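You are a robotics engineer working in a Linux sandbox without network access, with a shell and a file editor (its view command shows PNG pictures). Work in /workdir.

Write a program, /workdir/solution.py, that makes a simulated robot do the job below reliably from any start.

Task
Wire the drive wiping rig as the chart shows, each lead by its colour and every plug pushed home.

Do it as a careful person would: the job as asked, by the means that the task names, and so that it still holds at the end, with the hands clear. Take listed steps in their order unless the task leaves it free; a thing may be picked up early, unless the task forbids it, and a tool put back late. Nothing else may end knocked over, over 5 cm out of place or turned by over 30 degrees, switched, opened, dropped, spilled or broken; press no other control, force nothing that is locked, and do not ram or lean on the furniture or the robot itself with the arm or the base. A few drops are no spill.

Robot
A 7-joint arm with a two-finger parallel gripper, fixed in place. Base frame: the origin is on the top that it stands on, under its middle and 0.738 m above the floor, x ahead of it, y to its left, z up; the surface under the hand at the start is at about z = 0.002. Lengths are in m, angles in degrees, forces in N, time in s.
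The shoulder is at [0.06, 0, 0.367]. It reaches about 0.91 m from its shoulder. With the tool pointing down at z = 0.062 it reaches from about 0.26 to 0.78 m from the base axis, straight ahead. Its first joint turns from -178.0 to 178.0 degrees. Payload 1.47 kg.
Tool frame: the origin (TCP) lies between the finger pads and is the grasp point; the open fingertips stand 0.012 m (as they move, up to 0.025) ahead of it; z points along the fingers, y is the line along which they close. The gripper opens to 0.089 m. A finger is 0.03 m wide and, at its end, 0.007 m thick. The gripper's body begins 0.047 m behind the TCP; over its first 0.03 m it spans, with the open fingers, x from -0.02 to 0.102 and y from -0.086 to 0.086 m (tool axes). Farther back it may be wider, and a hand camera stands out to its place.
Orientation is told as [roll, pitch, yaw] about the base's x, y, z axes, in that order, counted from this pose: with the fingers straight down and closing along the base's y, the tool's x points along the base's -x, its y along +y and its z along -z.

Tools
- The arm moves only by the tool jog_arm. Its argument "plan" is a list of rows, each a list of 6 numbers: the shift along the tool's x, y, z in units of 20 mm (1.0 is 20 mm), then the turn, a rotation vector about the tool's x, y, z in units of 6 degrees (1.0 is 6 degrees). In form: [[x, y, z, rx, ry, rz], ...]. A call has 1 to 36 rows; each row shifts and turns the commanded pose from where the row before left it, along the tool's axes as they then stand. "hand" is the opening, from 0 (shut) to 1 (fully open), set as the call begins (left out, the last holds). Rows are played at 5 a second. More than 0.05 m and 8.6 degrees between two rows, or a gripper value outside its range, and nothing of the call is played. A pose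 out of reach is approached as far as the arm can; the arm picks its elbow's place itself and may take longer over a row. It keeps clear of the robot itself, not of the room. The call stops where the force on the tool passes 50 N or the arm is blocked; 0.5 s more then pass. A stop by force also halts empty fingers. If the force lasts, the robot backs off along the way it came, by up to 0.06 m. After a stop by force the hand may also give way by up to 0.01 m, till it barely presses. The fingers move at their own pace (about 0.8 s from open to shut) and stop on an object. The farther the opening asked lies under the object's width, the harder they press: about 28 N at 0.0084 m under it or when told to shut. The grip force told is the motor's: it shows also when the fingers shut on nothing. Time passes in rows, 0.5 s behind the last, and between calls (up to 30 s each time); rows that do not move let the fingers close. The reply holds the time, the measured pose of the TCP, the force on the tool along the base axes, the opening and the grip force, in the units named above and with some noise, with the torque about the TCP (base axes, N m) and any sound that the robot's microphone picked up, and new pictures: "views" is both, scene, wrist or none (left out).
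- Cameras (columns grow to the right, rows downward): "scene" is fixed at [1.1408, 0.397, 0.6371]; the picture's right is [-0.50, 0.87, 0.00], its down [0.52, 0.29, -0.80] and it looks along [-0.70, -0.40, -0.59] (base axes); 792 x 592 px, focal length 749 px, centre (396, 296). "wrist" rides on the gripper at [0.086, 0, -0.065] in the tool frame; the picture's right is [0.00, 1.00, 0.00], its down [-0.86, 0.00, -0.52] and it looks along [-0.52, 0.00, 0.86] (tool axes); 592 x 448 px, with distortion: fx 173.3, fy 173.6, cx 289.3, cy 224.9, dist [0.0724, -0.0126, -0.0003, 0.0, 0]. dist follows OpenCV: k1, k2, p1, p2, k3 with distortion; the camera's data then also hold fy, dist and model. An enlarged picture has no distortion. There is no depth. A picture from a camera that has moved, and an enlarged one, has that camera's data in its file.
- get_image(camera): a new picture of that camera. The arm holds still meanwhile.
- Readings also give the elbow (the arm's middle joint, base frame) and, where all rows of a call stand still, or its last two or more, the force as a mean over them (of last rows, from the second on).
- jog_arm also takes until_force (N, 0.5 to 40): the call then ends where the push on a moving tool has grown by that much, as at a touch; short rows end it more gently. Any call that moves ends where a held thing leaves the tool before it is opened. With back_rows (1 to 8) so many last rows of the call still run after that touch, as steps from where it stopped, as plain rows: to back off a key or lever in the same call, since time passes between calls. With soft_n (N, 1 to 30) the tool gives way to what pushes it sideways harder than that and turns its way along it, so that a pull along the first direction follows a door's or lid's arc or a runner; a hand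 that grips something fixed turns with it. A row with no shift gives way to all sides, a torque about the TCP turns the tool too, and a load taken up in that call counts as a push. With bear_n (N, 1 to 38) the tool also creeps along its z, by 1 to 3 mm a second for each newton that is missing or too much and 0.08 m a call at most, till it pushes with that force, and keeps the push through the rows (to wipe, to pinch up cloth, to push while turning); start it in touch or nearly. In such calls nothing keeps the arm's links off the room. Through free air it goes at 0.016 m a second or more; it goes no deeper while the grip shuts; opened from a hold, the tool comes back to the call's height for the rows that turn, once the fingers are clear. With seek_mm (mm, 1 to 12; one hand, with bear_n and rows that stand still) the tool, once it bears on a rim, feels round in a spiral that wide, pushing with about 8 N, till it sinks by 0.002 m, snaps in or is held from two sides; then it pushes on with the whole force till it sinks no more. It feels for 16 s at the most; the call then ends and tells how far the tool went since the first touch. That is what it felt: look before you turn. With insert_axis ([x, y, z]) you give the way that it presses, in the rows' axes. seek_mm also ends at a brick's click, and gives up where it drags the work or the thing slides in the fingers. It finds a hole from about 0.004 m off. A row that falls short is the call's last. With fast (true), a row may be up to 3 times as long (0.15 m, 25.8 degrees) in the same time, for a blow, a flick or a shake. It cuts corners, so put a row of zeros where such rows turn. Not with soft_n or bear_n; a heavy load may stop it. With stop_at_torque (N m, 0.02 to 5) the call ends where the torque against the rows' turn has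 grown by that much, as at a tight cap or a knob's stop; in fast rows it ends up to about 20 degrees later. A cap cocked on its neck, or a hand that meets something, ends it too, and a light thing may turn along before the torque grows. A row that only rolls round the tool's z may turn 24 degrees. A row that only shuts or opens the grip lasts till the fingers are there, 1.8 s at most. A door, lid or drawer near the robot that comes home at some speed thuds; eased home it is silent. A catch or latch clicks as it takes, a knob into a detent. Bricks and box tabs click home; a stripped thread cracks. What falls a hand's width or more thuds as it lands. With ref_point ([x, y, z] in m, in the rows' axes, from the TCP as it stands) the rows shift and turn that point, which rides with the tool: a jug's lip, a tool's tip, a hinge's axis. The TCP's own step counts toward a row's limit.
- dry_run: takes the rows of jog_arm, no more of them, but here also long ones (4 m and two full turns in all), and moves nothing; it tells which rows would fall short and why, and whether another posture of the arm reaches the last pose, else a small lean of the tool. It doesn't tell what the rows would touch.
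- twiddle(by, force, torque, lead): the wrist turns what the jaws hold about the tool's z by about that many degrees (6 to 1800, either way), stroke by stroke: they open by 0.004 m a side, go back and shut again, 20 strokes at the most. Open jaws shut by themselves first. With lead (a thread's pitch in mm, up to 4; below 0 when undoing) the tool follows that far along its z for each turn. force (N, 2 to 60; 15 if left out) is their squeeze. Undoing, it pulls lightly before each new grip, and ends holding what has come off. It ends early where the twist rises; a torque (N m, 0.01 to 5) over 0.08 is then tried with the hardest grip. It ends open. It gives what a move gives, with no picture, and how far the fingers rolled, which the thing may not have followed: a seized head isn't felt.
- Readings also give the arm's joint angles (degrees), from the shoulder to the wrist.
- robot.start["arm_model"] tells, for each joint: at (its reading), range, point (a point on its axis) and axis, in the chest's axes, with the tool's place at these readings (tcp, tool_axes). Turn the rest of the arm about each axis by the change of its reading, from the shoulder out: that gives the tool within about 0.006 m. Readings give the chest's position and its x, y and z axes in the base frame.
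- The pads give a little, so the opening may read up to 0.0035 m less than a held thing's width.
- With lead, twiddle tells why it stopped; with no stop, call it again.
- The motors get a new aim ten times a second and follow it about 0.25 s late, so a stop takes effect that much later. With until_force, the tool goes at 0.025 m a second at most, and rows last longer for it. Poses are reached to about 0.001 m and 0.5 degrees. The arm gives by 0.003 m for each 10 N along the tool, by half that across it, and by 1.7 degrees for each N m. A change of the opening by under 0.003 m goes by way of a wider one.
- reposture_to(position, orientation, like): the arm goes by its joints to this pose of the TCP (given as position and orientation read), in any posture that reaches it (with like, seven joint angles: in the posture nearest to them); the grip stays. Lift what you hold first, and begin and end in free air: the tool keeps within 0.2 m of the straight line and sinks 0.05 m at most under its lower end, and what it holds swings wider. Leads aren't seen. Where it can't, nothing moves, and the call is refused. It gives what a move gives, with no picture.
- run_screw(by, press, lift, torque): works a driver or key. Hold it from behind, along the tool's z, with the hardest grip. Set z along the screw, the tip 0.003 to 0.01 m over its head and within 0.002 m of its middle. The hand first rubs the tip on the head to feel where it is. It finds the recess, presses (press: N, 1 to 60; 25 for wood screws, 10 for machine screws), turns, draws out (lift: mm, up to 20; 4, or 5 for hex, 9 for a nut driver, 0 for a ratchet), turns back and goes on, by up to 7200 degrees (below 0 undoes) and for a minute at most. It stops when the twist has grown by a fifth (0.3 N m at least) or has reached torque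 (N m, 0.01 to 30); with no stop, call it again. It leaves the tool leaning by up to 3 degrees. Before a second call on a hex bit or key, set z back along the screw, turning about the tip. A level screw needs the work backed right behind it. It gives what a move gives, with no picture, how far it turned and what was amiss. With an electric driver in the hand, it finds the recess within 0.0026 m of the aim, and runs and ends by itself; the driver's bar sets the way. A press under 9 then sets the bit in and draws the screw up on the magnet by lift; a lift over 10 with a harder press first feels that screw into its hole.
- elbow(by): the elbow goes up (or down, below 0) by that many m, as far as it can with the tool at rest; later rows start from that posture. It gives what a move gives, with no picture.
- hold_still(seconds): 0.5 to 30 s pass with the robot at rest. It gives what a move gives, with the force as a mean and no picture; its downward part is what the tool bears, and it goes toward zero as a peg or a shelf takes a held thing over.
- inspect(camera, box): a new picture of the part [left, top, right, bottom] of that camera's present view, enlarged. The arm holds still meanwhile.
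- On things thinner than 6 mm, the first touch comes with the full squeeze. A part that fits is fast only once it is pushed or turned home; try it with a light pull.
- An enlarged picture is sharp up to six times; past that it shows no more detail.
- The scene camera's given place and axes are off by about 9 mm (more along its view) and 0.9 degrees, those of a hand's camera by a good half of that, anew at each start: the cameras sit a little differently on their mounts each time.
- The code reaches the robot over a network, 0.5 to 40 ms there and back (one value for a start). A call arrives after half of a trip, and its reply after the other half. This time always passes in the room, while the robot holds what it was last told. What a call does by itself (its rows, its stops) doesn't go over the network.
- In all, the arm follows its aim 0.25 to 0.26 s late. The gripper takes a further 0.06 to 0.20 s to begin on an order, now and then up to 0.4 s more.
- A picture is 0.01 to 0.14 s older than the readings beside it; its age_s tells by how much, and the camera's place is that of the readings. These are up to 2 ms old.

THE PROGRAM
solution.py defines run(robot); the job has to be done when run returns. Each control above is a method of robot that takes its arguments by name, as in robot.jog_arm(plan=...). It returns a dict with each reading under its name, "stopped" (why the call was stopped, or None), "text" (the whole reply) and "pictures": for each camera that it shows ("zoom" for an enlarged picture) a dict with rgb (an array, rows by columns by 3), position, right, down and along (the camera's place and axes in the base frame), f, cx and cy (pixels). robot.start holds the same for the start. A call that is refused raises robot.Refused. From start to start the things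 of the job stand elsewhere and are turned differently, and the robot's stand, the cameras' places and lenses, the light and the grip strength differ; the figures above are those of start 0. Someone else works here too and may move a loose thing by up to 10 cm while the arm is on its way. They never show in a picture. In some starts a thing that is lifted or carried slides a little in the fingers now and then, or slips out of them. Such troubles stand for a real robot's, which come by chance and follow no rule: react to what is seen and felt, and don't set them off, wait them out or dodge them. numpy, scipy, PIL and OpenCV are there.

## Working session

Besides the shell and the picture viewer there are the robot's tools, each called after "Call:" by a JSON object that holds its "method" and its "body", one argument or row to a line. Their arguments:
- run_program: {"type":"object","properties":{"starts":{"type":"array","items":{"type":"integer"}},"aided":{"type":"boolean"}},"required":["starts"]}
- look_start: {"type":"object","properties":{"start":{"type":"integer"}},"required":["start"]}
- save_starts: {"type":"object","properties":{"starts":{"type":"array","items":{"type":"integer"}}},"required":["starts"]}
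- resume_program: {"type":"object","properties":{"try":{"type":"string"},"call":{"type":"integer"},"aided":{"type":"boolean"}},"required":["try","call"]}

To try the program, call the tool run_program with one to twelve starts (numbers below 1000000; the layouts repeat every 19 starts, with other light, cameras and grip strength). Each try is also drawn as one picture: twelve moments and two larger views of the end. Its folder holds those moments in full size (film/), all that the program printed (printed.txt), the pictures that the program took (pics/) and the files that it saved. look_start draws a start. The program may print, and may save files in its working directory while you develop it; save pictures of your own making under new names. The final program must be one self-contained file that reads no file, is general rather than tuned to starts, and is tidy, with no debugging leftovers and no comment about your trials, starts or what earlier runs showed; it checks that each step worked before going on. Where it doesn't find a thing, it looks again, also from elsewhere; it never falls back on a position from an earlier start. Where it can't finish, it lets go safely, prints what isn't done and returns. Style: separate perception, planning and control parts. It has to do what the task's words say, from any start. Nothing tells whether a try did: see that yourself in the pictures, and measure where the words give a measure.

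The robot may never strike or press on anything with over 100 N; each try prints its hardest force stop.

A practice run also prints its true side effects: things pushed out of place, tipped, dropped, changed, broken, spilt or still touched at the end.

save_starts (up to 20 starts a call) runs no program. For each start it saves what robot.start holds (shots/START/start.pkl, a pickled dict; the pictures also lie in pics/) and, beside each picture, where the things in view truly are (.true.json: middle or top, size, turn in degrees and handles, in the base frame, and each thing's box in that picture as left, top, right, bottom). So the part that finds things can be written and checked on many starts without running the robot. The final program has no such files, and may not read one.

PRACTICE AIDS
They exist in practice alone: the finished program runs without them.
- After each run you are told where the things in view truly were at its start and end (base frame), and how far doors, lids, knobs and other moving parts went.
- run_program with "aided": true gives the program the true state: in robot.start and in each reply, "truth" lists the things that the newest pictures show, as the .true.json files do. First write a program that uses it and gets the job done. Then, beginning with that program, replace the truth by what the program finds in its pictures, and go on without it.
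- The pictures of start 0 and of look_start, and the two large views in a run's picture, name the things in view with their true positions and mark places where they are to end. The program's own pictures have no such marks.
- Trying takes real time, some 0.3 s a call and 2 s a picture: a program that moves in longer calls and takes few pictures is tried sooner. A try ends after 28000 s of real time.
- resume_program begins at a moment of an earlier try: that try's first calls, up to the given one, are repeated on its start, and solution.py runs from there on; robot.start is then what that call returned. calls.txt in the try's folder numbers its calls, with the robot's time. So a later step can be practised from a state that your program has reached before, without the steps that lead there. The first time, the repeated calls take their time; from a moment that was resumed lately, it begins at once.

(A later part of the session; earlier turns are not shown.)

```bash
cd /workdir && cat src/f_job.py
```

```text
CARRY_HEIGHT = 0.088
MOST_STEPS = 80
MOST_SETBACKS = 20


class Job:
    """The steps of the wiring, each checked before the next one."""

    def __init__(self, robot):
        self.robot = robot
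        self.arm = Arm(robot)
        self.rig = None
        self.chart = None
        self.setbacks = [0] * len(SOCKET_S)
        self.grasp_tries = dict.fromkeys(COLOURS, 0)
        self.failed_pinches = []
        self.laid_at = []
        self.reseated = set()

    def travel(self, goal, height=CARRY_HEIGHT, **options):
        arm = self.arm
        path = plan_path(self.rig, arm.aim, goal, max(arm.gap, options.get("gap") or 0), height)
        if not arm.move(*path, rest=1, **options) or not arm.is_at(goal, 0.008):
            raise Setback("the hand was stopped on its way")

    def rise(self, height=CARRY_HEIGHT):
        """Lift the hand off whatever it stands astride, and on to a height."""
        arm = self.arm
        for cramped in (False, True, True):
            if arm.aim[0][2] > height - 0.005:
                break
            if cramped:
                # The folded arm cannot go straight up: slide off along the cable and go farther out.
                arm.shift(-0.045 * unit(heading_of(arm.axes)), step=0.004, until_force=4)
                arm.shift(0.04 * outward(arm.position), step=0.004, until_force=4)
            position, axes = arm.aim
            if not arm.move((position + 0.02 * UP, axes), unfolded(np.r_[position[:2], height], axes), step=0.025):
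                break

    def straighten_up(self):
        """Bring the hand high over the mat, facing the row, with the arm in its best posture."""
        arm, rig = self.arm, self.rig
        for s, height in ((-0.05, 0.36), (0.05, 0.36), (0.0, 0.45)):
            over = rig.point(s, 0.15, height)
            self.rise(0.2)
            arm.move((over, arm.aim[1]))
            if arm.position[2] > 0.15 and arm.take_posture(over, tool_axes(rig.heading)):
                break

    # ---- getting to know the rig ------------------------------------------------------
    def overviews(self):
        """Pictures of the bench: first those at hand, then new ones with the arm swung elsewhere."""
        arm = self.arm
        yield from (View(self.robot.start["pictures"][camera]) for camera in ("scene", "wrist"))
        for bearing in np.radians((0, -45, 45)):
            self.rise(0.4)
            arm.move((0.42 * unit(bearing) + 0.45 * UP, arm.aim[1]))
            for camera in ("scene", "wrist"):
                yield View(self.robot.get_image(camera=camera)["pictures"][camera])

    def get_ready(self):
        """Find the rig and read its chart, from one overview after the other; tells whether that worked."""
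        for overview in self.overviews():
            try:
                self.calibrate(self.find_row(overview))
                self.study_chart()
                return True
            except Setback as setback:
                print(f"Looking again, as {setback}.")
        return False

    def find_row(self, overview):
        """Find the boxes and turn the hand camera to their sockets. Gives that view."""
        arm = self.arm
        rough = self.rig = find_rig(overview)
        if rough is None:
            raise Setback("the docks are not to be seen")
        arm.mount = np.zeros(7)
        self.rise(0.36)
        self.straighten_up()
        arm.move(arm.camera_at(rough.point(0, 0.23, 0.18), tool_axes(rough.heading, 32)), rest=2, gap=WIDE_OPEN)
        view = arm.look(rough.corners((-0.29, 0.29), (0.0,), (0, 0.07)))
        self.rig = match_row(view, rough)
        if self.rig is None:
            raise Setback("the sockets are not to be seen")
        return view

    def calibrate(self, first_view):
        """Fit the row's place and the camera's mount to the sockets as seen from several sides."""
        arm, sightings = self.arm, []

        def sight(view, reach):
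            pixels = [(index, spot_socket(view, self.rig, index, reach)) for index in range(len(SOCKET_S))]
            sightings.extend((view.picture, index, pixel) for index, pixel in pixels if pixel is not None)
            self.rig, arm.mount, miss = adjust(sightings, self.rig, arm.mount)
            print('cal', len(sightings), (self.rig.params * 1000).round(1), (arm.mount * 1000).round(1), round(miss, 2)) #DEV
            return miss

        miss = sight(first_view, 0.005)
        for s, swing, back, side in ((0.13, 20, 20, 15), (0.05, -25, 25, 0), (-0.14, -20, 15, -12), (-0.05, 25, 5, 0)):
            axes = tool_axes(self.rig.heading + np.radians(swing), back, side)
            place = self.rig.point(s, 0, SOCKET_Z) - 0.2 * axes @ arm.camera_axes[:, 2]
            arm.move(arm.camera_at(place, axes), rest=2)
            miss = sight(arm.look(self.rig.corners((s - 0.11, s + 0.11), (0,), (0.02, 0.055))), 0.008)
        if len(sightings) < 14 or miss > 0.7:
            raise Setback("the sightings of the sockets do not agree")
        self.travel((self.rig.point(0, 0.05, 0.065), tool_axes(self.rig.heading)))
        if sight(arm.look(self.rig.corners((-0.05, 0.05), (0,), (0.02, 0.055))), 0.004) > 0.7:
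            raise Setback("the close look at the sockets does not agree")

    def study_chart(self):
        """Read which colour goes where."""
        for s, d, back in ((0, 0.2, 55), (-0.06, 0.26, 60), (0.06, 0.16, 50), (0, 0.12, 55)):
            self.travel(self.arm.camera_at(self.rig.point(s, d, 0.22), tool_axes(self.rig.heading, back)), height=0.16)
            self.chart = read_chart(self.arm.look(self.rig.corners((-0.33, 0.33), (-0.27,), (0.1, 0.27))), self.rig)
            if self.chart:
                return
        raise Setback("the chart cannot be read")

    # ---- looking at the leads ---------------------------------------------------------
    def survey(self, stations):
        """A new map of the leads, from above these (s, d) places."""
        rig, arm = self.rig, self.arm
        bench = Bench(rig)
        if arm.contorted:
            self.straighten_up()
        for s, d in sorted(stations, key=lambda station: abs(station[0] - rig.local(arm.position)[0])):
            self.travel(arm.camera_at(rig.point(s, d, 0.3), tool_axes(rig.heading)), step=0.048, gap=0.03)
            bench.add(arm.look(rig.corners((s - 0.25, s + 0.25), (d - 0.3, d + 0.1), (0,))))
        return bench

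    def search(self):
        """Look for a loose plug, from other places too if need be. Gives the map, the plug and its socket."""
        usual, others = ((-0.14, 0.22), (0.16, 0.22)), (((-0.17, 0.3), (0.2, 0.3)), ((0.0, 0.3),))
        for stations in (usual, *others):
            bench = self.survey(stations)
            choice = choose_plug(bench, self.chart, self.setbacks)
            dev_bench(bench, choice) #DEV
            if choice:
                return (bench, *choice)
        return bench, None, min(self.empty_sockets(), key=self.setbacks.__getitem__)

    def empty_sockets(self):
        return [index for index in range(len(SOCKET_S)) if index not in self.rig.seated]

    def sight_plug(self, bench, plug):
        """Measure a loose plug from above it, and map its surroundings anew."""
        view = self.arm.look(plug.corners(0.04))
        bench.add(view)
        fits = [fit_lying_plug(plug, view, self.rig.table_z)]
        if fits[0][1] < 0.9:
            fits += [fit_lying_plug(other, view, self.rig.table_z) for other in bench.plugs(plug.colour, plug.kind)
                     if np.linalg.norm(other.place - plug.place) < 0.03]
        fitted, agreed = max(fits, key=lambda fit: fit[1])
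        dev_plug('sight', fitted, agreed) #DEV
        if agreed < 0.5 or not bench.has(fitted):
            raise Setback(f"the {plug.colour} plug is not where it was seen")
        return fitted

    def sight_held(self, held):
        """See whether the plug has slid between the fingers. Gives its pose in the tool's frame."""
        arm = self.arm
        if abs(arm.gap - held.width) > 0.004:
            raise Setback(f"the {held.colour} plug has slipped")
        expected = held.carried(IN_TOOL, arm.pose)
        view = arm.look(expected.corners(0.012))
        fitted, agreed = fit_plug(expected, [view], (0.003, 0.001, 0.003, 0.005, 0.05, 0.01))
        dev_plug('expected', expected, 0); dev_plug('held', fitted, agreed) #DEV
        if agreed < 0.85 or np.abs(fitted.corners() - expected.corners()).max() < 0.0025:
            return held
        return between_fingers(fitted, arm.pose)

    def sight_seats(self):
        """Look at the sockets from close by. Gives the plugs of the right colour that are seen in them."""
        arm, rig, found = self.arm, self.rig, {}
        if arm.contorted:
            self.straighten_up()
        groups = [(0, 1, 2), (3, 4, 5, 6), (7, 8, 9)][::1 if rig.local(arm.position)[0] < 0 else -1]
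        for group in groups:
            places = SOCKET_S[list(group)]
            self.travel((rig.point(places.mean(), 0, 0.115), tool_axes(rig.heading)), gap=WIDE_OPEN)
            view = arm.look(rig.corners((places.min() - 0.02, places.max() + 0.02), (-0.01, 0.055), (0.03, 0.045)))
            for index in group:
                fits = [fit_plug(seat(rig, index, self.chart[index], proud, skew), [view],
                                 (0.01, 0.002, 0.0005, 0.1, 0.03, 0.1), reach=0.004)
                        for proud, skew in ((0, 0), (0.006, 0), (0.002, -0.22), (0.002, 0.22))]
                plug, agreed = max(fits, key=lambda fit: fit[1])
                dev_plug(f'seat {index} proud {(rig.local(plug.place)[1] - PLUG_HALF) * 1000:.1f}', plug, agreed) #DEV
                if agreed > 0.5:
                    found[index] = plug
                elif index in rig.seated and len(group) > 1:
                    groups.append((index,))
        return found

    # ---- handling ---------------------------------------------------------------------
    def come_down(self, plug, grip, sweep):
        """Bring the open fingers to just above a plug, sweeping aside the cables that hang over it."""
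        arm = self.arm
        over = grip.above(grip.sink + 0.002)
        if sweep is None:
            return self.travel(over, step=0.03, gap=grip.gap)
        print('sweep', (plug.local(plug.place + sweep) * 1000).round()) #DEV
        self.travel(unfolded(over[0] + sweep + 0.035 * UP, grip.axes), gap=0.0)
        if not arm.move((over[0] + sweep, grip.axes), over, step=0.004, until_force=5):
            raise Setback(f"the cables over the {plug.colour} plug do not give way")
        arm.move(rest=2, gap=grip.gap)

    def line_up(self, plug, grip):
        """From just above a plug, follow it if it has shifted. Gives the plug and the grip as they are now."""
        arm = self.arm
        for _ in range(3):
            now, agreed = fit_lying_plug(plug, arm.look(plug.corners(0.012)), self.rig.table_z)
            dev_plug('sight', now, agreed) #DEV
            shifted = np.linalg.norm((now.place - plug.place)[:2]) > 0.003
            plug, grip = now, grip.following(plug, now)
            if agreed < 0.5 or not hand_is_clear(self.rig, *grip.above(), grip.gap, margin=0.0):
                raise Setback(f"the {plug.colour} plug has moved")
            arm.settle(grip.above(grip.sink + 0.002))
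            if not shifted:
                break
        return plug, grip

    def grasp(self, plug, grip):
        """Lower the fingers beside a plug and shut them on it."""
        arm = self.arm
        if not arm.move(*map(grip.above, (0.004, 0.002, 0.001, 0.0)), step=0.004, until_force=5):
            arm.shift(0.001 * UP)
            if arm.position[2] > grip.position[2] + grip.sink - 0.004:
                raise Setback(f"something lies under the fingers beside the {plug.colour} plug")
        arm.move(rest=3, gap=0.0)
        if arm.gap < 0.011:
            raise Setback(f"the fingers missed the {plug.colour} plug")

    def pick_up(self, bench, plug):
        """Take a loose plug. Gives the plug as it lay and the grip on it, or None if there is no grip."""
        arm, rig = self.arm, self.rig
        grip = plan_plug_grip(rig, plug)
        if grip is None:
            return None
        self.travel(unfolded(*grip.above(0.075)), gap=grip.gap)
        plug = self.sight_plug(bench, plug)
        around = Surroundings(bench, plug)
        grip = plan_plug_grip(rig, plug, around)
        if grip is None:
            return None
        sweep = plan_sweep(rig, plug, grip, around)
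        self.come_down(plug, grip, sweep)
        plug, grip = self.line_up(plug, grip)
        self.grasp(plug, grip)
        grip = Grip(*arm.pose, grip.gap, grip.sink, grip.true and abs(arm.gap - plug.width) < 0.0015)
        print('grip', grip.true, round(arm.gap * 1000, 1)) #DEV
        way_out = plan_way_out(rig, plug, grip, around, sweep)
        if way_out is not None and not arm.move(grip.above(0.003), way_out, step=0.003, until_force=3.5):
            if not arm.holding or rig.local(arm.position)[1] < 0.075:
                raise Setback(f"the {plug.colour} plug is caught or has slipped")
        return plug, grip

    def carry(self, goal, colour):
        """Move a held plug, feeling for a taut cable if the other end is plugged in."""
        self.travel(goal, step=0.025, **({"until_force": 7} if self.rig.anchors(colour) else {}))

    def lay_down(self, bench, plug, grip):
        """Set a held plug down where it can be taken anew, and lift the open hand off."""
        release = plan_lay_down(bench, plug, grip, self.laid_at)
        self.laid_at.append(release.fingertips)
        self.carry(release.above(0.015), plug.colour)
        self.arm.move(*map(release.above, (0.004, 0.002, 0.001)), step=0.004, until_force=4)
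        self.let_go(release.gap)

    def let_go(self, gap):
        arm = self.arm
        arm.move(rest=2, gap=max(gap, arm.gap + 0.005))
        self.rise()

    def tow(self, bench, plug):
        """Draw a plug that is hidden, hemmed in or out of reach to a better place by its cable."""
        arm = self.arm
        plan = plan_tow(bench, plug, self.failed_pinches)
        if plan is None:
            self.failed_pinches.clear()
            raise Setback(f"no way to get hold of the {plug.colour} lead")
        rough, pull = plan
        print('tow', (self.rig.local(rough.position) * 1000).round(), (pull * 1000).round()) #DEV
        self.failed_pinches.append(rough.fingertips)
        self.travel(unfolded(*rough.above(0.075)), gap=rough.gap)
        bench.add(arm.look(rough.fingertips + block((-0.06, 0.06), (-0.06, 0.06), (0,))))
        spots = rough.fingertips + block(np.linspace(-0.03, 0.03, 7), np.linspace(-0.03, 0.03, 7), [PLUG_HEIGHT / 2])
        grips = (cable_grip(bench, plug.colour, spot, heading_of(rough.axes), ())
                 for spot in sorted(spots, key=lambda spot: np.linalg.norm(spot - rough.fingertips)))
        grip = next(filter(None, grips), None)
        if grip is None:
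            raise Setback(f"the {plug.colour} cable does not lie free where it was seen")
        self.travel(grip.above(0.018))
        if arm.move(grip.above(0.003), step=0.003, until_force=4):
            arm.move(grip.above(-0.001), step=0.0006, until_force=2.5)
        arm.move(rest=3, gap=0.0)
        if not arm.holding:
            raise Setback(f"the fingers missed the {plug.colour} cable")
        arm.shift(0.008 * UP)
        if not arm.shift(pull, step=0.004, until_force=4):
            if arm.holding:
                # Pushing the cable the other way unhooks a plug that has caught behind another lead.
                arm.move((grip.position + 0.008 * UP + 0.035 * unit(plug.heading), grip.axes),
                         step=0.004, until_force=4)
            raise Setback(f"the {plug.colour} cable is caught or has slipped")
        self.let_go(grip.gap)
        self.failed_pinches.clear()

    def push_home(self, index, held):
        """Feel for the socket and push the held plug in; if it snaps, let go of it. Tells whether it did."""
        arm, rig = self.arm, self.rig
        tip = held.place + (PLUG_HALF + TIP_LENGTH) * held.axes[:, 0]
        arm.move(rest=3, bear_n=17, seek_mm=5, insert_axis=(arm.axes.T @ -rig.out).tolist(), ref_point=tip.tolist())
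        arm.aim = arm.pose
        proud = proudness(rig, held.carried(IN_TOOL, arm.pose))
        dev_plug('pushed', held.carried(IN_TOOL, arm.pose), proud * 1000) #DEV
        if "snap" not in arm.heard and arm.holding and proud < 0.0028:
            arm.shift(-0.035 * rig.out, step=0.002, until_force=24)
            arm.aim = arm.pose
        if "snap" not in arm.heard:
            print('NO SNAP') #DEV
            return False
        rig.seated[index] = seat(rig, index, held.colour)
        self.laid_at.clear()
        self.let_go(held.width + 0.008)
        return True

    def insert(self, index, held):
        """Push the plug that is held in front of its socket home; tells whether that worked."""
        arm, rig = self.arm, self.rig
        for _ in range(2):
            held = self.sight_held(held)
            if not fit_to_insert(held):
                print('UNFIT') #DEV
                return False
            arm.settle(insertion_pose(rig, index, held, TIP_LENGTH + 0.003), 0.0008)
            if self.push_home(index, held):
                return True
            self.back_out(index, held)
        return False

    def back_out(self, index, held):
        self.arm.shift(0.02 * self.rig.out, step=0.004)
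        self.arm.settle(insertion_pose(self.rig, index, held, TIP_LENGTH + 0.012), 0.002)

    def wire(self, bench, plug, index):
        """One step towards getting a loose plug into its socket; after two failed grasps it is towed first."""
        rig, colour = self.rig, self.chart[index]
        self.grasp_tries[colour] += 1
        taken = self.pick_up(bench, plug) if plug and self.grasp_tries[colour] <= 2 else None
        self.grasp_tries[colour] = 0
        if taken is None:
            plug = plug or bench.loose_end(colour, SOCKET_KIND[index])
            if plug is None:
                raise Setback(f"the {colour} lead is not to be seen")
            return self.tow(bench, plug)
        plug, grip = taken
        held = between_fingers(plug, grip.above())
        if grip.true:
            position, axes = insertion_pose(rig, index, held, 0.06)
            self.carry((np.r_[position[:2], CARRY_HEIGHT], axes), plug.colour)
            self.carry(insertion_pose(rig, index, held, TIP_LENGTH + 0.012), plug.colour)
        if not (grip.true and self.insert(index, held)):
            self.lay_down(bench, plug, grip)

    def reseat(self, index, plug):
        """Draw a plug that sits badly out of its socket, and push it in anew."""
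        arm, rig = self.arm, self.rig
        print(f"The {plug.colour} plug in socket {index + 1} is seated anew.")
        self.reseated.add(index)
        self.setbacks[index] += 1
        grip = body_grip(plug, rig.table_z, play=0.003)
        self.come_down(plug, grip, None)
        arm.settle(grip.above(grip.sink + 0.002))
        self.grasp(plug, grip)
        held = between_fingers(plug, arm.pose)
        rig.seated.pop(index, None)
        self.back_out(index, held)
        if not self.insert(index, held):
            raise Setback(f"the {plug.colour} plug did not snap in")

    def check_seats(self):
        """Look which plugs are home in their sockets, and seat anew those that stand proud or askew."""
        rig, found = self.rig, self.sight_seats()
        self.arm.heard_pop = False
        for index in list(rig.seated):
            if index not in found or proudness(rig, found[index]) > 0.002:
                del rig.seated[index]
        for index, plug in found.items():
            sound = index in rig.seated and (sits_square(rig, plug) or index in self.reseated)
            if not sound and self.setbacks[index] < MOST_SETBACKS:
                self.reseat(index, plug)

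    def recover(self):
        """After a setback: set down whatever is still held, and lift the hand clear."""
        arm, rig = self.arm, self.rig
        if arm.holding:
            arm.shift(max(0.1 - rig.local(arm.position)[1], 0.0) * rig.out, step=0.005, until_force=14)
            arm.shift((rig.table_z + FINGER_END + 0.003 - arm.position[2]) * UP, step=0.002, until_force=4)
        if arm.shut:
            self.let_go(0.0)
        self.rise()

    def wire_all(self):
        """Work until every plug is seen to be home, or nothing more can be done."""
        doubtful = False
        for _ in range(MOST_STEPS):
            index = None
            try:
                if doubtful or self.arm.heard_pop or not self.empty_sockets():
                    doubtful = False
                    self.check_seats()
                    if not self.empty_sockets() and not self.arm.heard_pop:
                        break
                    continue
                if all(self.setbacks[empty] >= MOST_SETBACKS for empty in self.empty_sockets()):
                    break
                bench, plug, index = self.search()
                doubtful = plug is None
                self.wire(bench, plug, index)
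            except Setback as setback:
                print(f"Setback: {setback}.")
                doubtful |= self.rig.local(self.arm.position)[1] < 0.04
                self.recover()
            if index is not None and index not in self.rig.seated:
                self.setbacks[index] += 1
            if sum(self.setbacks) > 24: break #DEV

    def finish(self):
        """Take the open hand clear of the work."""
        if self.rig is not None:
            self.recover()
            self.rise(0.2)
            self.arm.move((self.rig.point(-0.05, 0.15, 0.28), self.arm.aim[1]), gap=WIDE_OPEN)

    def report(self):
        if self.chart is None:
            print("Not done: no lead is plugged in, as the rig or its chart could not be made out.")
        elif not self.empty_sockets():
            print("All ten plugs are home.")
        else:
            for index in self.empty_sockets():
                print(f"Not done: socket {index + 1} from the blue dock's end lacks its {self.chart[index]} plug.")


def run(robot):
    job = Job(robot)
    try:
        if job.get_ready():
            NOTES.update(rig=job.rig.params, mount=job.arm.mount, camera_place=job.arm.camera_place) #DEV
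            job.wire_all()
    except robot.Refused as refusal:
        print(f"The robot refused a step: {refusal}")
    job.finish()
    job.report()
```

```bash
cd /workdir && cat src/e_arm.py && cat src/a_head.py
```

```text
# ======================================================================================
# Control
# ======================================================================================
class Setback(Exception):
    """A step did not work; the robot lets go, looks again and goes on from what it sees."""


class Arm:
    """The robot's controls in terms of (position, axes) poses in the base frame."""

    def __init__(self, robot):
        self.robot = robot
        self.mount = np.zeros(7)
        self.lens = robot.start["pictures"]["wrist"]
        self.shut = False
        self.heard_pop = False
        self._note(robot.start)
        self.aim = self.pose
        given = View(self.lens)
        self.camera_place = self.axes.T @ (given.position - self.position)
        self.camera_axes = self.axes.T @ given.axes

    @property
    def pose(self):
        return self.position, self.axes

    def _note(self, reply):
        self.position = np.array(reply["position"])
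        self.axes = Rotation.from_euler("xyz", reply["orientation"], degrees=True).as_matrix() @ TOOL_DOWN
        self.force = np.array(reply.get("mean force", reply["contact_force"]))
        self.gap = reply["finger_gap"]
        self.stopped = reply["stopped"]
        self.joints = reply["joint angles"]
        self.heard = self._listen(reply)

    def _listen(self, reply):
        heard = str(reply.get("heard") or "")
        self.heard_pop |= "pop" in heard
        return heard

    @property
    def holding(self):
        return self.shut and self.gap > 0.0012

    @property
    def contorted(self):
        """Whether the elbow has swung far out or the wrist has flipped over."""
        return abs(self.joints[2]) > 45 or abs(self.joints[4]) > 60 or self.joints[5] < 0

    def move(self, *poses, step=0.04, rest=0, gap=None, **options):
        """Go straight through the poses, then rest for some rows; tells whether nothing stopped the arm."""
        rows = []
        position, axes = self.aim
        for goal, goal_axes in poses:
            twist = Rotation.from_matrix(axes.T @ goal_axes).as_rotvec()
            count = int(np.ceil(max(np.linalg.norm(goal - position) / step,
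                                    np.linalg.norm(twist) / np.radians(8)) - 1e-4))
            for _ in range(count):
                rows.append(np.r_[axes.T @ (goal - position) / 0.02, np.degrees(twist) / 6] / count)
                axes = axes @ Rotation.from_rotvec(twist / count).as_matrix()
            position = np.array(goal, float)
        rows += [np.zeros(6)] * max(rest, not rows)
        if gap is not None:
            options["hand"] = float(np.clip(gap / WIDE_OPEN, 0, 1))
            self.shut = gap == 0
        heard = ""
        for first in range(0, len(rows), 36):
            self._note(self.robot.jog_arm(plan=np.array(rows[first:first + 36]).tolist(), **options))
            heard += self.heard
            if self.stopped:
                break
        self.heard = heard
        self._track(position, axes)
        return not self.stopped

    def _track(self, position, axes):
        """Keep count of the commanded pose, from which the next rows start."""
        if self.stopped:
            share = 1.0
        elif np.linalg.norm(self.force) > 2.5:
            share = 0.0
        else:
            share = 0.4 if np.linalg.norm(self.position - position) < 0.003 else 1.0
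        twist = Rotation.from_matrix(axes.T @ self.axes).as_rotvec()
        self.aim = (position + share * (self.position - position),
                    axes @ Rotation.from_rotvec(share * twist).as_matrix())

    def shift(self, by, **options):
        return self.move((self.aim[0] + by, self.aim[1]), **options)

    def is_at(self, pose, within):
        twist = Rotation.from_matrix(self.axes.T @ pose[1]).magnitude()
        return np.linalg.norm(self.position - pose[0]) < within and twist < 20 * within

    def settle(self, pose, within=0.001):
        """Go to a near pose and correct what is left of the error."""
        for _ in range(3):
            if not self.move(pose, step=0.012, rest=1) or self.is_at(pose, within):
                break
        if self.stopped or not self.is_at(pose, 0.004):
            raise Setback("the hand did not get to its place")

    def take_posture(self, position, axes):
        """Reach a pose in free air with the elbow up and the wrist well inside its range; tells if it did."""
        angles = Rotation.from_matrix(axes @ TOOL_DOWN).as_euler("xyz", degrees=True)
        bearing = np.degrees(np.arctan2(position[1], position[0] - SHOULDER[0]))
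        like = [bearing, 0, 0, 120, 0, 60, np.degrees(wrist_angle(position, heading_of(axes)))]
        try:
            self._note(self.robot.reposture_to(position=position.tolist(), orientation=angles.tolist(),
                                               like=[float(angle) for angle in like]))
        except self.robot.Refused:
            print('REFUSED') #DEV
            return False
        self.aim = self.pose
        return not self.stopped

    def camera_at(self, place, axes):
        """The tool pose with these axes that puts the hand camera at a place."""
        return place - axes @ self.camera_place, axes

    def look(self, points):
        """An enlarged picture from the hand that holds these points."""
        right, down, along = (self.axes @ self.camera_axes).T
        place = self.position + self.axes @ self.camera_place
        now = View(dict(self.lens, position=place, right=right, down=down, along=along), self.mount)
        size = np.array(now.rgb.shape[1::-1])
        pixels = now.project(points)
        low = np.clip(pixels.min(axis=0), 0, size - 40)
        high = np.clip(pixels.max(axis=0), low + 40, size)
        reply = self.robot.inspect(camera="wrist", box=[int(value) for value in (*low, *high)])
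        self._listen(reply)
        fingers = [self.position + block((-0.016, 0.016), (side * self.gap / 2, side * (self.gap / 2 + 0.018)),
                                         (-0.035, FINGER_END)) @ self.axes.T for side in (-1, 1)]
        return View(dict(reply["pictures"]["zoom"], position=place), self.mount, fingers)


"""Wire the drive wiping rig as its chart shows.

The program finds the row of boxes, calibrates the hand camera on the sockets, reads the
chart, and then takes one plug after the other to its socket and pushes it in till it snaps.
Lengths are in metres and angles in radians unless a name says otherwise.
"""
import cv2
import numpy as np
from scipy import ndimage
from scipy.optimize import least_squares
from scipy.spatial.transform import Rotation

# ======================================================================================
# The shapes of the things and of the robot
# ======================================================================================
UP = np.array([0.0, 0.0, 1.0])
TABLE_Z = 0.002

# The rig's own axes: s runs along the row from the blue dock to the green one, d points
# out of the faces that carry the sockets.
SOCKET_S = np.array([-0.220, -0.176, -0.106, -0.068, -0.030, 0.030, 0.068, 0.106, 0.176, 0.220])
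SOCKET_KIND = ("power", "data", "power", "power", "power", "power", "data", "data", "data", "power")
SOCKET_Z = TABLE_Z + 0.036
BOX_TOP = TABLE_Z + 0.058
BOX_DEPTH = 0.108
ROW_HALF = 0.249
DOCK_S = 0.198

# A plug's axes: x towards its tip, z up as it lies flat; its place is the middle of its body.
COLOURS = ("red", "yellow", "green", "blue", "white")
PLUG_WIDTH = {"power": 0.015, "data": 0.018}
PLUG_HEIGHT = 0.015
PLUG_HALF = 0.016
PLUG_ROUNDING = 0.0025
TIP_LENGTH = 0.010
BOOT_LENGTH = 0.010
CABLE_WIDTH = 0.004

STAND_LOW = np.array([-0.14, -0.135, 0.06])        # the plate that carries the arm
STAND_HIGH = np.array([0.145, 0.22, 0.10])
SHOULDER = np.array([0.06, 0.0, 0.367])
ARM_FOLDED, ARM_STRETCHED = 0.137, 0.649           # from the shoulder to the wrist
FINGER_END = 0.025                                 # ahead of the TCP, at small openings
FINGER_HALF = 0.015
FINGER_THICK = 0.007
WIDE_OPEN = 0.089
TOOL_DOWN = np.diag([-1.0, 1.0, -1.0])
IN_TOOL = (np.zeros(3), np.eye(3))                 # the tool's pose in its own frame


def unit(angle):
    """The level unit vector with this bearing."""
    return np.array([np.cos(angle), np.sin(angle), 0.0])


def wrap(angle):
    return (angle + np.pi) % (2 * np.pi) - np.pi


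def turn(axis, angle):
    return Rotation.from_rotvec(np.asarray(axis, float) * angle).as_matrix()


def tool_axes(heading, back=0.0, side=0.0):
    """Fingers down astride a bearing with the camera behind them; back and side lean the hand (degrees)."""
    return (turn(UP, heading) @ turn([1, 0, 0], np.radians(side)) @ turn([0, 1, 0], -np.radians(back))
            @ TOOL_DOWN)


def heading_of(axes):
    """The bearing that a tool with these axes stands astride."""
    return np.arctan2(-axes[0, 1], axes[1, 1])


def block(x, y, z):
    """All points that these values of x, y and z span."""
    return np.stack(np.meshgrid(x, y, z), axis=-1).reshape(-1, 3)
```

```bash
cd /workdir && cat src/d_plan.py
```

```text
# ======================================================================================
# Planning
# ======================================================================================
class Grip:
    """A tool pose and the opening with which the fingers come down to it.

    sink is how far the fingers reach below the top of what they take. A true grip holds a
    plug so that it can be pushed into a socket. way is the line along which they come down.
    """

    def __init__(self, position, axes, gap, sink=0.0, true=False, way=UP):
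        self.position, self.axes, self.gap, self.sink, self.true, self.way = position, axes, gap, sink, true, way
        self.fingertips = position + FINGER_END * axes[:, 2]

    def above(self, height=0.0):
        return self.position + height * self.way, self.axes

    def following(self, before, after):
        """The same grip on a plug that has moved over the table."""
        swing = turn(UP, after.heading - before.heading)
        position = np.r_[after.place[:2], before.place[2]] + swing @ (self.position - before.place)
        return Grip(position, swing @ self.axes, self.gap, self.sink, self.true, swing @ self.way)


class Surroundings:
    """What lies round a loose plug, in that plug's axes."""

    def __init__(self, bench, plug):
        points, sights, colours, bulky = bench.clutter(plug.place, 0.09)
        x, y, _ = plug.local(points).T
        itself = (np.abs(x) < 0.024) & (np.abs(y) < plug.breadth / 2 + np.where(bulky, 0.005, 0.002))
        tail = np.abs(y) < -0.003 - 0.35 * x
        glints = (np.abs(x) < 0.029) & (np.abs(y) < plug.breadth / 2)
        foreign = ~((colours == plug.colour) & (itself | tail)) & ~((colours == "white") & glints)
        self.on_table = plug.local(points[foreign])
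        self.bodies = plug.local(points[foreign & bulky])
        # One view does not tell how high a cable hangs, so it counts all along the line of sight.
        self.overhead = np.vstack([plug.local(points[foreign & ~bulky] + rise * sights[foreign & ~bulky])
                                   for rise in (0.01, 0.02, 0.03)])


def count_within(points, middle, half_length, half_width):
    return int(np.all(np.abs(points[:, :2] - middle[:2]) < (half_length, half_width), axis=1).sum())


def arm_length(position, axes):
    """The distance from the shoulder to the wrist at this tool pose."""
    wrist = (position - 0.247 * axes[:, 2] - SHOULDER) @ axes
    return np.hypot(np.hypot(wrist[0], wrist[1]) - 0.076, wrist[2])


def spare_reach(position, axes):
    """How much farther the arm could stretch at this tool pose."""
    return ARM_STRETCHED - arm_length(position, axes)


def outward(position):
    """The level direction from the shoulder to a place."""
    return unit(np.arctan2(position[1], position[0] - SHOULDER[0]))


def unfolded(position, axes):
    """This tool pose, moved out from the robot if the arm cannot fold up that far."""
    while arm_length(position, axes) < ARM_FOLDED:
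        position = position + 0.002 * outward(position)
    return position, axes


def drawn_in(position, axes):
    """This tool pose, moved in towards the robot if the arm would be nearly stretched there."""
    inward = -outward(position)
    while spare_reach(position, axes) < 0.03:
        position = position + 0.002 * inward
    return position, axes


def wrist_angle(position, heading):
    """About the last joint's angle for a hand that points down, with the elbow straight up."""
    middle = np.radians(-50)
    return middle + wrap(np.pi + np.arctan2(position[1], position[0] - SHOULDER[0]) - heading - middle)


def hand_points(gap):
    """Points all over the hand in the tool's frame, at this opening."""
    half = gap / 2
    parts = [((-FINGER_HALF, FINGER_HALF), half + FINGER_THICK, (0.012, FINGER_END)),     # fingertips
             ((-FINGER_HALF, FINGER_HALF), half + 0.015, (-0.03, 0.012)),                 # fingers
             ((-0.012, 0.012), 0.062 + 0.27 * gap, (-0.085, -0.04)),                      # knuckles
             ((-0.025, 0.025), 0.056, (-0.08, -0.047)),                                   # body
             ((-0.06, 0.045), 0.056, (-0.2, -0.08)),                                      # wrist
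             ((0.03, 0.104), 0.022, (-0.1, -0.047))]                                      # camera
    return np.vstack([block(*(np.linspace(low, high, 2 + int((high - low) / 0.014))
                              for low, high in (x, (-y, y), z))) for x, y, z in parts])


def hand_is_clear(rig, position, axes, gap, margin=0.003):
    """Whether the hand keeps off the table, the boxes, seated plugs, the drives, the chart and the robot."""
    hand = hand_points(gap)
    points = position + hand @ axes.T
    local = rig.local(points)

    def inside(cloud, low, high, extra=0.0):
        return np.all((cloud > np.array(low) - margin - extra) & (cloud < np.array(high) + margin + extra),
                      axis=1).any()

    return not (points[hand[:, 2] < -0.035, 2].min() < rig.table_z + 0.03
                or inside(local, (-ROW_HALF, -BOX_DEPTH, 0), (ROW_HALF, 0, BOX_TOP))
                or inside(local, (-ROW_HALF, -BOX_DEPTH, 0), (ROW_HALF, -0.075, 0.115), 0.004)
                or inside(local, (-0.28, -0.4, 0), (0.28, -0.125, 0.28), 0.004)
                or any(inside(local, (s - 0.009, 0, 0), (s + 0.009, 0.05, rig.socket_z + PLUG_HEIGHT / 2))
                       for s in SOCKET_S[list(rig.seated)])
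                or inside(points, STAND_LOW, STAND_HIGH, 0.006)
                or np.linalg.norm(points[:, :2] - SHOULDER[:2], axis=1).min() < 0.09 + margin)


def can_reach(rig, grip, margin=0.0):
    angle = np.degrees(wrist_angle(grip.position, heading_of(grip.axes)))
    return (spare_reach(*grip.above()) > 0.008 + margin and arm_length(*grip.above(0.02)) > ARM_FOLDED + margin
            and -190 < angle < 105
            and all(hand_is_clear(rig, *grip.above(height), grip.gap, 0.003 + margin) for height in (0, 0.04)))


def body_grip(plug, floor, play=0.005, shift=0.0, back=0, side=0, reverse=False):
    """A grip astride a plug with the fingers' lowest corner just above a floor; None if it would not hold.

    play is the room beside each finger; shift moves the fingers towards the tip.
    """
    axes = tool_axes(plug.heading + np.pi * reverse, back, side)
    gap = plug.breadth + 2 * play
    pitch, roll = np.abs(axes[2, :2])
    lowest = max(floor, plug.place[2] - PLUG_HEIGHT / 2 - 0.001) + 0.0015
    rise = lowest + FINGER_HALF * pitch + (gap / 2 + FINGER_THICK) * roll - plug.place[2]
    left = unit(plug.heading + np.pi / 2)
    ends = plug.place + (shift - 0.004) * unit(plug.heading) + rise * (UP - left * axes[2, 1] / (left @ axes[:, 1]))
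    depth = PLUG_HEIGHT / 2 - rise - (plug.width / 2 + 0.002) * roll + 0.007 * pitch
    if depth < 0.0045:
        return None
    true = depth > 0.0078 and not reverse and shift == 0 and 0 <= back <= 14 and abs(side) <= 8
    return Grip(ends - FINGER_END * axes[:, 2], axes, gap, plug.corners()[:, 2].max() - lowest, true)


def leaning_grip(rig, plug):
    """A true grip that comes in aslant to meet a rolled plug squarely, or None if there is no room for it."""
    for short in np.radians((0, 4, 8, 12)):
        side = plug.roll - np.sign(plug.roll) * short
        axes = tool_axes(plug.heading, side=np.degrees(side))
        gap, way = np.ptp(plug.corners() @ axes[:, 1]) + 0.006, axes[:, 2] / axes[2, 2]
        rise = max(rig.table_z + 0.001 + (gap / 2 + FINGER_THICK) * abs(np.sin(side)) - plug.place[2], -0.005)
        ends = plug.place - 0.004 * unit(plug.heading) + rise * way
        grip = Grip(ends - FINGER_END * axes[:, 2], axes, gap, 0.015 - rise, True, way)
        if rise < 0.002 and can_reach(rig, grip):
            return grip
    return None


def plan_plug_grip(rig, plug, around=None):
    """The true grip that meets a plug most squarely, else one that will do to move it, else None."""
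    grip = leaning_grip(rig, plug) if plug.rolled else None
    if grip:
        return grip
    styles = [(0.0, back, side, reverse) for back in (0, 7, -10, 14, -20, 20, -30)
              for side in (0, -4, 4, -8, 8, -14, 14) for reverse in (False, True)]
    styles += [(shift, 0, 0, reverse) for shift in (-0.008, -0.017, 0.012, 0.024) for reverse in (False, True)]
    styles.sort(key=lambda style: 1000 * abs(style[0]) + abs(style[1]) + 2 * abs(style[2]) + style[3])
    makeshift = None
    for style in styles:
        floor, play = rig.table_z, 0.005
        fingers = (np.array([style[0] - 0.004, 0.0]), FINGER_HALF + 0.002)
        if around and count_within(around.on_table, *fingers, plug.breadth / 2 + 0.0135) > 5:
            floor, play = rig.table_z + CABLE_WIDTH, 0.0025
            if count_within(around.bodies, *fingers, plug.breadth / 2 + 0.0095) > 5:
                continue
        grip = body_grip(plug, floor, play, *style)
        if grip and (grip.true or not makeshift) and can_reach(rig, grip):
            if grip.true:
                return grip
            makeshift = grip
    return makeshift


def plan_sweep(rig, plug, grip, around):
    """If cables hang over a plug: the offset at which the shut fingers can come down to sweep them aside."""
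    middle = plug.local(grip.fingertips)
    if count_within(around.overhead, middle, FINGER_HALF + 0.002, grip.gap / 2 + FINGER_THICK + 0.001) <= 8:
        return None
    offsets = block(np.arange(-0.04, 0.041, 0.004), np.arange(-0.03, 0.031, 0.002), [0.0])
    costs = [0.001 * count_within(around.overhead, middle + offset, FINGER_HALF + 0.002, FINGER_THICK + 0.0025)
             + 3 * abs(offset[0]) + abs(offset[1]) for offset in offsets]
    for offset in offsets[np.argsort(costs)] @ turn(UP, plug.heading).T:
        if hand_is_clear(rig, grip.position + offset + grip.sink * UP, grip.axes, 0.0):
            return offset
    return None


def plan_way_out(rig, plug, grip, around, sweep):
    """If something is over or close before a plug's tip: the tool pose to draw it back to before lifting it."""
    tip = plug.place + PLUG_HALF * plug.axes[:, 0]
    s, d, _ = rig.local(tip)
    # Cables behind the place where the fingers came down stay behind them.
    entry = plug.local(grip.fingertips if sweep is None else grip.fingertips + sweep)[0]
    x, y, _ = around.overhead.T
    if any(np.linalg.norm(seated.place - tip) < 0.06 for seated in rig.seated.values()):
        way = max(0.09 - rig.local(plug.place)[1], 0.02) * rig.out
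    elif ((x > entry) & (x < 0.03) & (np.abs(y) < plug.width / 2 + 0.005)).sum() > 8:
        way = -0.035 * unit(plug.heading)
    elif abs(s) < ROW_HALF + 0.02 and d < 0.02:
        way = (0.035 - d) * rig.out
    else:
        return None
    end = Grip(grip.position + way + 0.004 * UP, grip.axes, plug.width)
    return end.above() if can_reach(rig, end, -0.002) else None


def room_map(bench, colour):
    """For each cell, the distance to the nearest other lead."""
    others = cv2.morphologyEx(np.uint8(bench.others(colour)), cv2.MORPH_OPEN, disc(1))
    return cv2.distanceTransform(1 - others, cv2.DIST_L2, 3) / 1000


def awkwardness(bench, room, plug):
    """0 for a place where a plug lies free and is easy to take, more the worse it is."""
    rig = bench.rig
    d = rig.local(plug.place)[1]
    grip = body_grip(plug, rig.table_z)
    cost = 12 * max(0.0, 0.032 - room[bench.cells(plug.place)])
    cost += 10 * max(0.0, 0.085 - d) + 20 * max(0.0, d - 0.24)
    cost += 6 * max(0.0, 0.03 - spare_reach(*grip.above())) + 0.3 * (not can_reach(rig, grip, 0.012))
    return cost + sum(20 * max(0.0, np.linalg.norm(anchor - plug.place) - 0.28) for anchor in rig.anchors(plug.colour))


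def unrolled(rig, plug, grip):
    """The grip on a rolled plug with the hand leaned over, so as to set the plug down flatter."""
    forward = unit(plug.heading)
    lean = np.arcsin(np.cross(UP, forward) @ grip.axes[:, 2])
    spin = turn(forward, np.clip(lean - plug.roll, -np.radians(28), np.radians(28)) - lean)
    position, axes = plug.place + spin @ (grip.position - plug.place), spin @ grip.axes
    lift = rig.table_z + 0.001 - (position + hand_points(grip.gap) @ axes.T)[:, 2].min()
    return Grip(position + lift * UP, axes, grip.gap)


def plan_lay_down(bench, plug, grip, shunned):
    """The grip in which to lay a held plug down again: near by, easy to take and off the shunned places.

    A cable that is pushed back on itself buckles and rolls its plug over, so it is rather drawn out.
    """
    rig, room = bench.rig, room_map(bench, plug.colour)
    cable = [place for length, place in bench.follow(plug.colour, plug.place) if 0.05 < length < 0.13]
    onward = np.arctan2(*(plug.place - cable[-1])[1::-1]) if cable else plug.heading
    options = []
    for place in rig.corners(np.arange(-0.28, 0.29, 0.02), np.arange(0.07, 0.24, 0.02), [plug.place[2]]):
        for slant in np.radians((0, -25, 25, -50, 50)):
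            swing = wrap(rig.heading + slant - plug.heading)
            laid = plug.at(place, turn(UP, swing) @ plug.axes)
            effort = np.linalg.norm(place - plug.place) + 0.02 * abs(swing) + 0.03 * abs(slant)
            effort += sum(4 * max(0.0, 0.03 - np.linalg.norm((place - spot)[:2])) for spot in shunned)
            if plug.rolled or rig.anchors(plug.colour):
                bent = abs(wrap(laid.heading - onward)) - abs(wrap(plug.heading - onward))
                effort += 3 * max(0.0, 0.05 * plug.rolled + 0.02 * bent - (place - plug.place) @ unit(onward))
            options.append((effort, laid))
    best = (np.inf, grip)
    if plug.rolled:
        grip = unrolled(rig, plug, grip)
    for effort, laid in sorted(options, key=lambda option: option[0]):
        if effort >= best[0]:
            break
        cost = effort + awkwardness(bench, room, laid.at(laid.place, turn(UP, laid.heading)))
        if cost < best[0] and can_reach(rig, grip.following(plug, laid)):
            best = (cost, grip.following(plug, laid))
    return best[1]


def cable_grip(bench, colour, place, towards, shunned):
    """A pinch on a piece of cable near a place, best astride the bearing towards; None if it isn't free."""
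    found = bench.cable_at(colour, place)
    if found is None:
        return None
    middle, bearing = found
    points, _, colours, bulky = bench.clutter(middle, 0.04)
    x, y, _ = np.abs((points - middle) @ turn(UP, bearing)).T
    if ((x < 0.017) & (y < 0.015) & ((colours != colour) | bulky | (y > 0.0065))).sum() > 5:
        return None
    if bench.rig.local(middle)[1] > 0.29 or any(np.linalg.norm((middle - spot)[:2]) < 0.02 for spot in shunned):
        return None
    if np.cos(bearing - towards) < 0:
        bearing += np.pi
    for back in (0, 10, -10):
        for heading in (bearing, bearing + np.pi):
            axes = tool_axes(heading, back)
            ends = np.r_[middle[:2], bench.rig.table_z + FINGER_HALF * abs(axes[2, 0])]
            grip = Grip(ends - FINGER_END * axes[:, 2], axes, 0.014)
            if can_reach(bench.rig, grip):
                return grip
    return None


def plan_tow(bench, plug, shunned):
    """A pinch on a plug's cable and the pull that draws the plug to a better place; or None."""
    rig, room = bench.rig, room_map(bench, plug.colour)
    best, tried = (np.inf, None), 0
    for length, place in bench.follow(plug.colour, plug.place):
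        to_plug = plug.place - place
        towards = np.arctan2(to_plug[1], to_plug[0])
        grip = cable_grip(bench, plug.colour, place, towards, shunned) if length > 0.025 else None
        if grip is None:
            continue
        for way in np.radians(np.arange(0, 360, 20)):
            for pull in (0.05, 0.08, 0.11, 0.15, 0.2, 0.25):
                end = place + pull * unit(way)
                trail = plug.place - end
                heading = np.arctan2(trail[1], trail[0])
                lag = 0.6 * length + 0.4 * np.linalg.norm(to_plug)
                if np.linalg.norm(trail) - lag < 0.035 or not 0.09 < rig.local(end)[1] < 0.29:
                    continue
                if any(np.linalg.norm(anchor - end) > 0.38 - length for anchor in rig.anchors(plug.colour)):
                    continue
                crowded = room[bench.cells(np.linspace(place, end, 20))] < 0.015
                cost = pull * (1 + 3 * crowded.mean()) + 0.5 * length + 0.06 * abs(wrap(heading - rig.heading))
                if cost < best[0]:
                    cost += awkwardness(bench, room, plug.at(end + lag * unit(heading), turn(UP, heading)))
                if cost < best[0] and can_reach(rig, Grip(grip.position + end - place, grip.axes, grip.gap)):
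                    best = (cost, (grip, end - place))
        tried += 1
        if tried >= 6 and best[1] is not None:
            break
    return best[1]


def seat(rig, index, colour, proud=0.0, skew=0.0):
    """A plug in a socket, standing out of its home position by proud and turned aside by skew."""
    return Plug(colour, SOCKET_KIND[index], rig.socket(index) - (PLUG_HALF + proud) * unit(rig.heading + skew),
                turn(UP, rig.heading + skew))


def proudness(rig, plug):
    """How far a plug at a socket stands out of its home position."""
    return rig.local(plug.place)[1] - PLUG_HALF


def sits_square(rig, plug):
    """Whether a plug in a socket sits straight and close to the face."""
    return proudness(rig, plug) < 0.001 and abs(wrap(plug.heading - rig.heading)) < np.radians(6)


def between_fingers(plug, pose):
    """A gripped plug's pose in the tool's frame; the fingers centre it and set it square."""
    local = plug.carried(pose, IN_TOOL)
    pitch = np.arctan2(local.axes[2, 0], -local.axes[0, 0])
    return plug.at(local.place * [1, 0, 1], TOOL_DOWN @ turn([0, 1, 0], pitch))


def fit_to_insert(held):
    """Whether a plug sits deep enough in the fingers, and stands out far enough in front of them."""
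    fingers = (block((-FINGER_HALF, FINGER_HALF), (0,), (-0.005, FINGER_END)) - held.place) @ held.axes
    ends = fingers[fingers[:, 2].argsort()[:2]]
    return (0.002 < fingers[:, 0].max() < PLUG_HALF - 0.0005 and ends[:, 2].mean() < 0.003
            and -held.axes[2, 2] > np.cos(np.radians(22)))


def insertion_pose(rig, index, held, proud):
    """The tool pose that puts a plug (held: its pose in the tool's frame) in line with a socket.

    A round plug may roll, which lets the hand lean to a socket at either end of its reach.
    """
    home, poses = seat(rig, index, held.colour), []
    for roll in (0, 3, -3, 6, -6, 9, -9, 12, 16, 20) if held.kind == "power" else (0,):
        axes = home.axes @ turn([1, 0, 0], np.radians(roll)) @ held.axes.T
        poses.append((home.place - axes @ held.place, axes))
    position, axes = max(poses, key=lambda pose: min(0.025, spare_reach(*pose), arm_length(*pose) - ARM_FOLDED))
    return position + proud * rig.out, axes


def choose_plug(bench, chart, setbacks):
    """The loose plug to deal with next and its socket, or None if the map shows none.

    A lead that is begun is finished first. A lead waits while a loose one lies on it, which
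    it would drag along, and a socket waits while a loose plug lies close in front of it.
    """
    rig, pairs, options = bench.rig, [], []
    for colour in sorted(set(chart)):
        empty = [i for i, name in enumerate(chart) if name == colour and i not in rig.seated]
        plugs = bench.plugs(colour, SOCKET_KIND[empty[0]])[:len(empty)] if empty else []
        pairs += zip(sorted(plugs, key=lambda plug: rig.local(plug.place)[0]), empty)
    for plug, index in pairs:
        grip = plan_plug_grip(rig, plug)
        cost = 0.15 * setbacks[index] - 0.2 * bool(rig.anchors(plug.colour)) + 0.02 * (not (grip and grip.true))
        cost += 0.3 * np.ptp(SOCKET_S[np.array(chart) == plug.colour])
        cost += 0.25 * any(bench.crosses(upper, plug.colour)
                           for upper in {other.colour for other, _ in pairs} - {plug.colour})
        for other, _ in pairs:
            s, d, _ = rig.local(other.place)
            if other is not plug:
                cost += 0.6 * np.clip((0.05 - abs(s - SOCKET_S[index])) / 0.02, 0, 1) * np.clip((0.1 - d) / 0.05, 0, 1)
                cost += 0.1 * np.linalg.norm(other.place - rig.socket(index)) * (other.colour == plug.colour)
        options.append((cost, plug, index))
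    print('  costs', [(o[1].colour[0], o[2], round(o[0], 2)) for o in options]) #DEV
    return min(options, key=lambda option: option[0])[1:] if options else None


def plan_path(rig, start, goal, gap, height):
    """Tool poses that lead up, across at a safe height and down to a goal, the way round that the wrist allows."""
    headings = [heading_of(axes) for _, axes in (start, goal)]
    swing = wrap(headings[1] - headings[0])
    wrist = wrist_angle(start[0], headings[0]) - wrist_angle(goal[0], headings[1])
    swing += 2 * np.pi * round((wrist - swing) / (2 * np.pi))
    leans = [turn(UP, -heading) @ axes for heading, (_, axes) in zip(headings, (start, goal))]
    tilt = Rotation.from_matrix(leans[0].T @ leans[1]).as_rotvec()
    for level in (height, max(height, 0.13), max(height, 0.16)):
        first, last = (np.r_[position[:2], max(position[2], level)] for position, _ in (start, goal))
        across = [unfolded(first + share * (last - first),
                           turn(UP, headings[0] + share * swing) @ leans[0] @ turn(tilt, share))
                  for share in np.linspace(0, 1, 2 + int(max(np.linalg.norm(last - first) / 0.075, abs(swing) / 0.4)))]
        across[1:-1] = [drawn_in(*pose) for pose in across[1:-1]]
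        if all(hand_is_clear(rig, *pose, gap) for pose in across):
            break
    return across + [goal]
```

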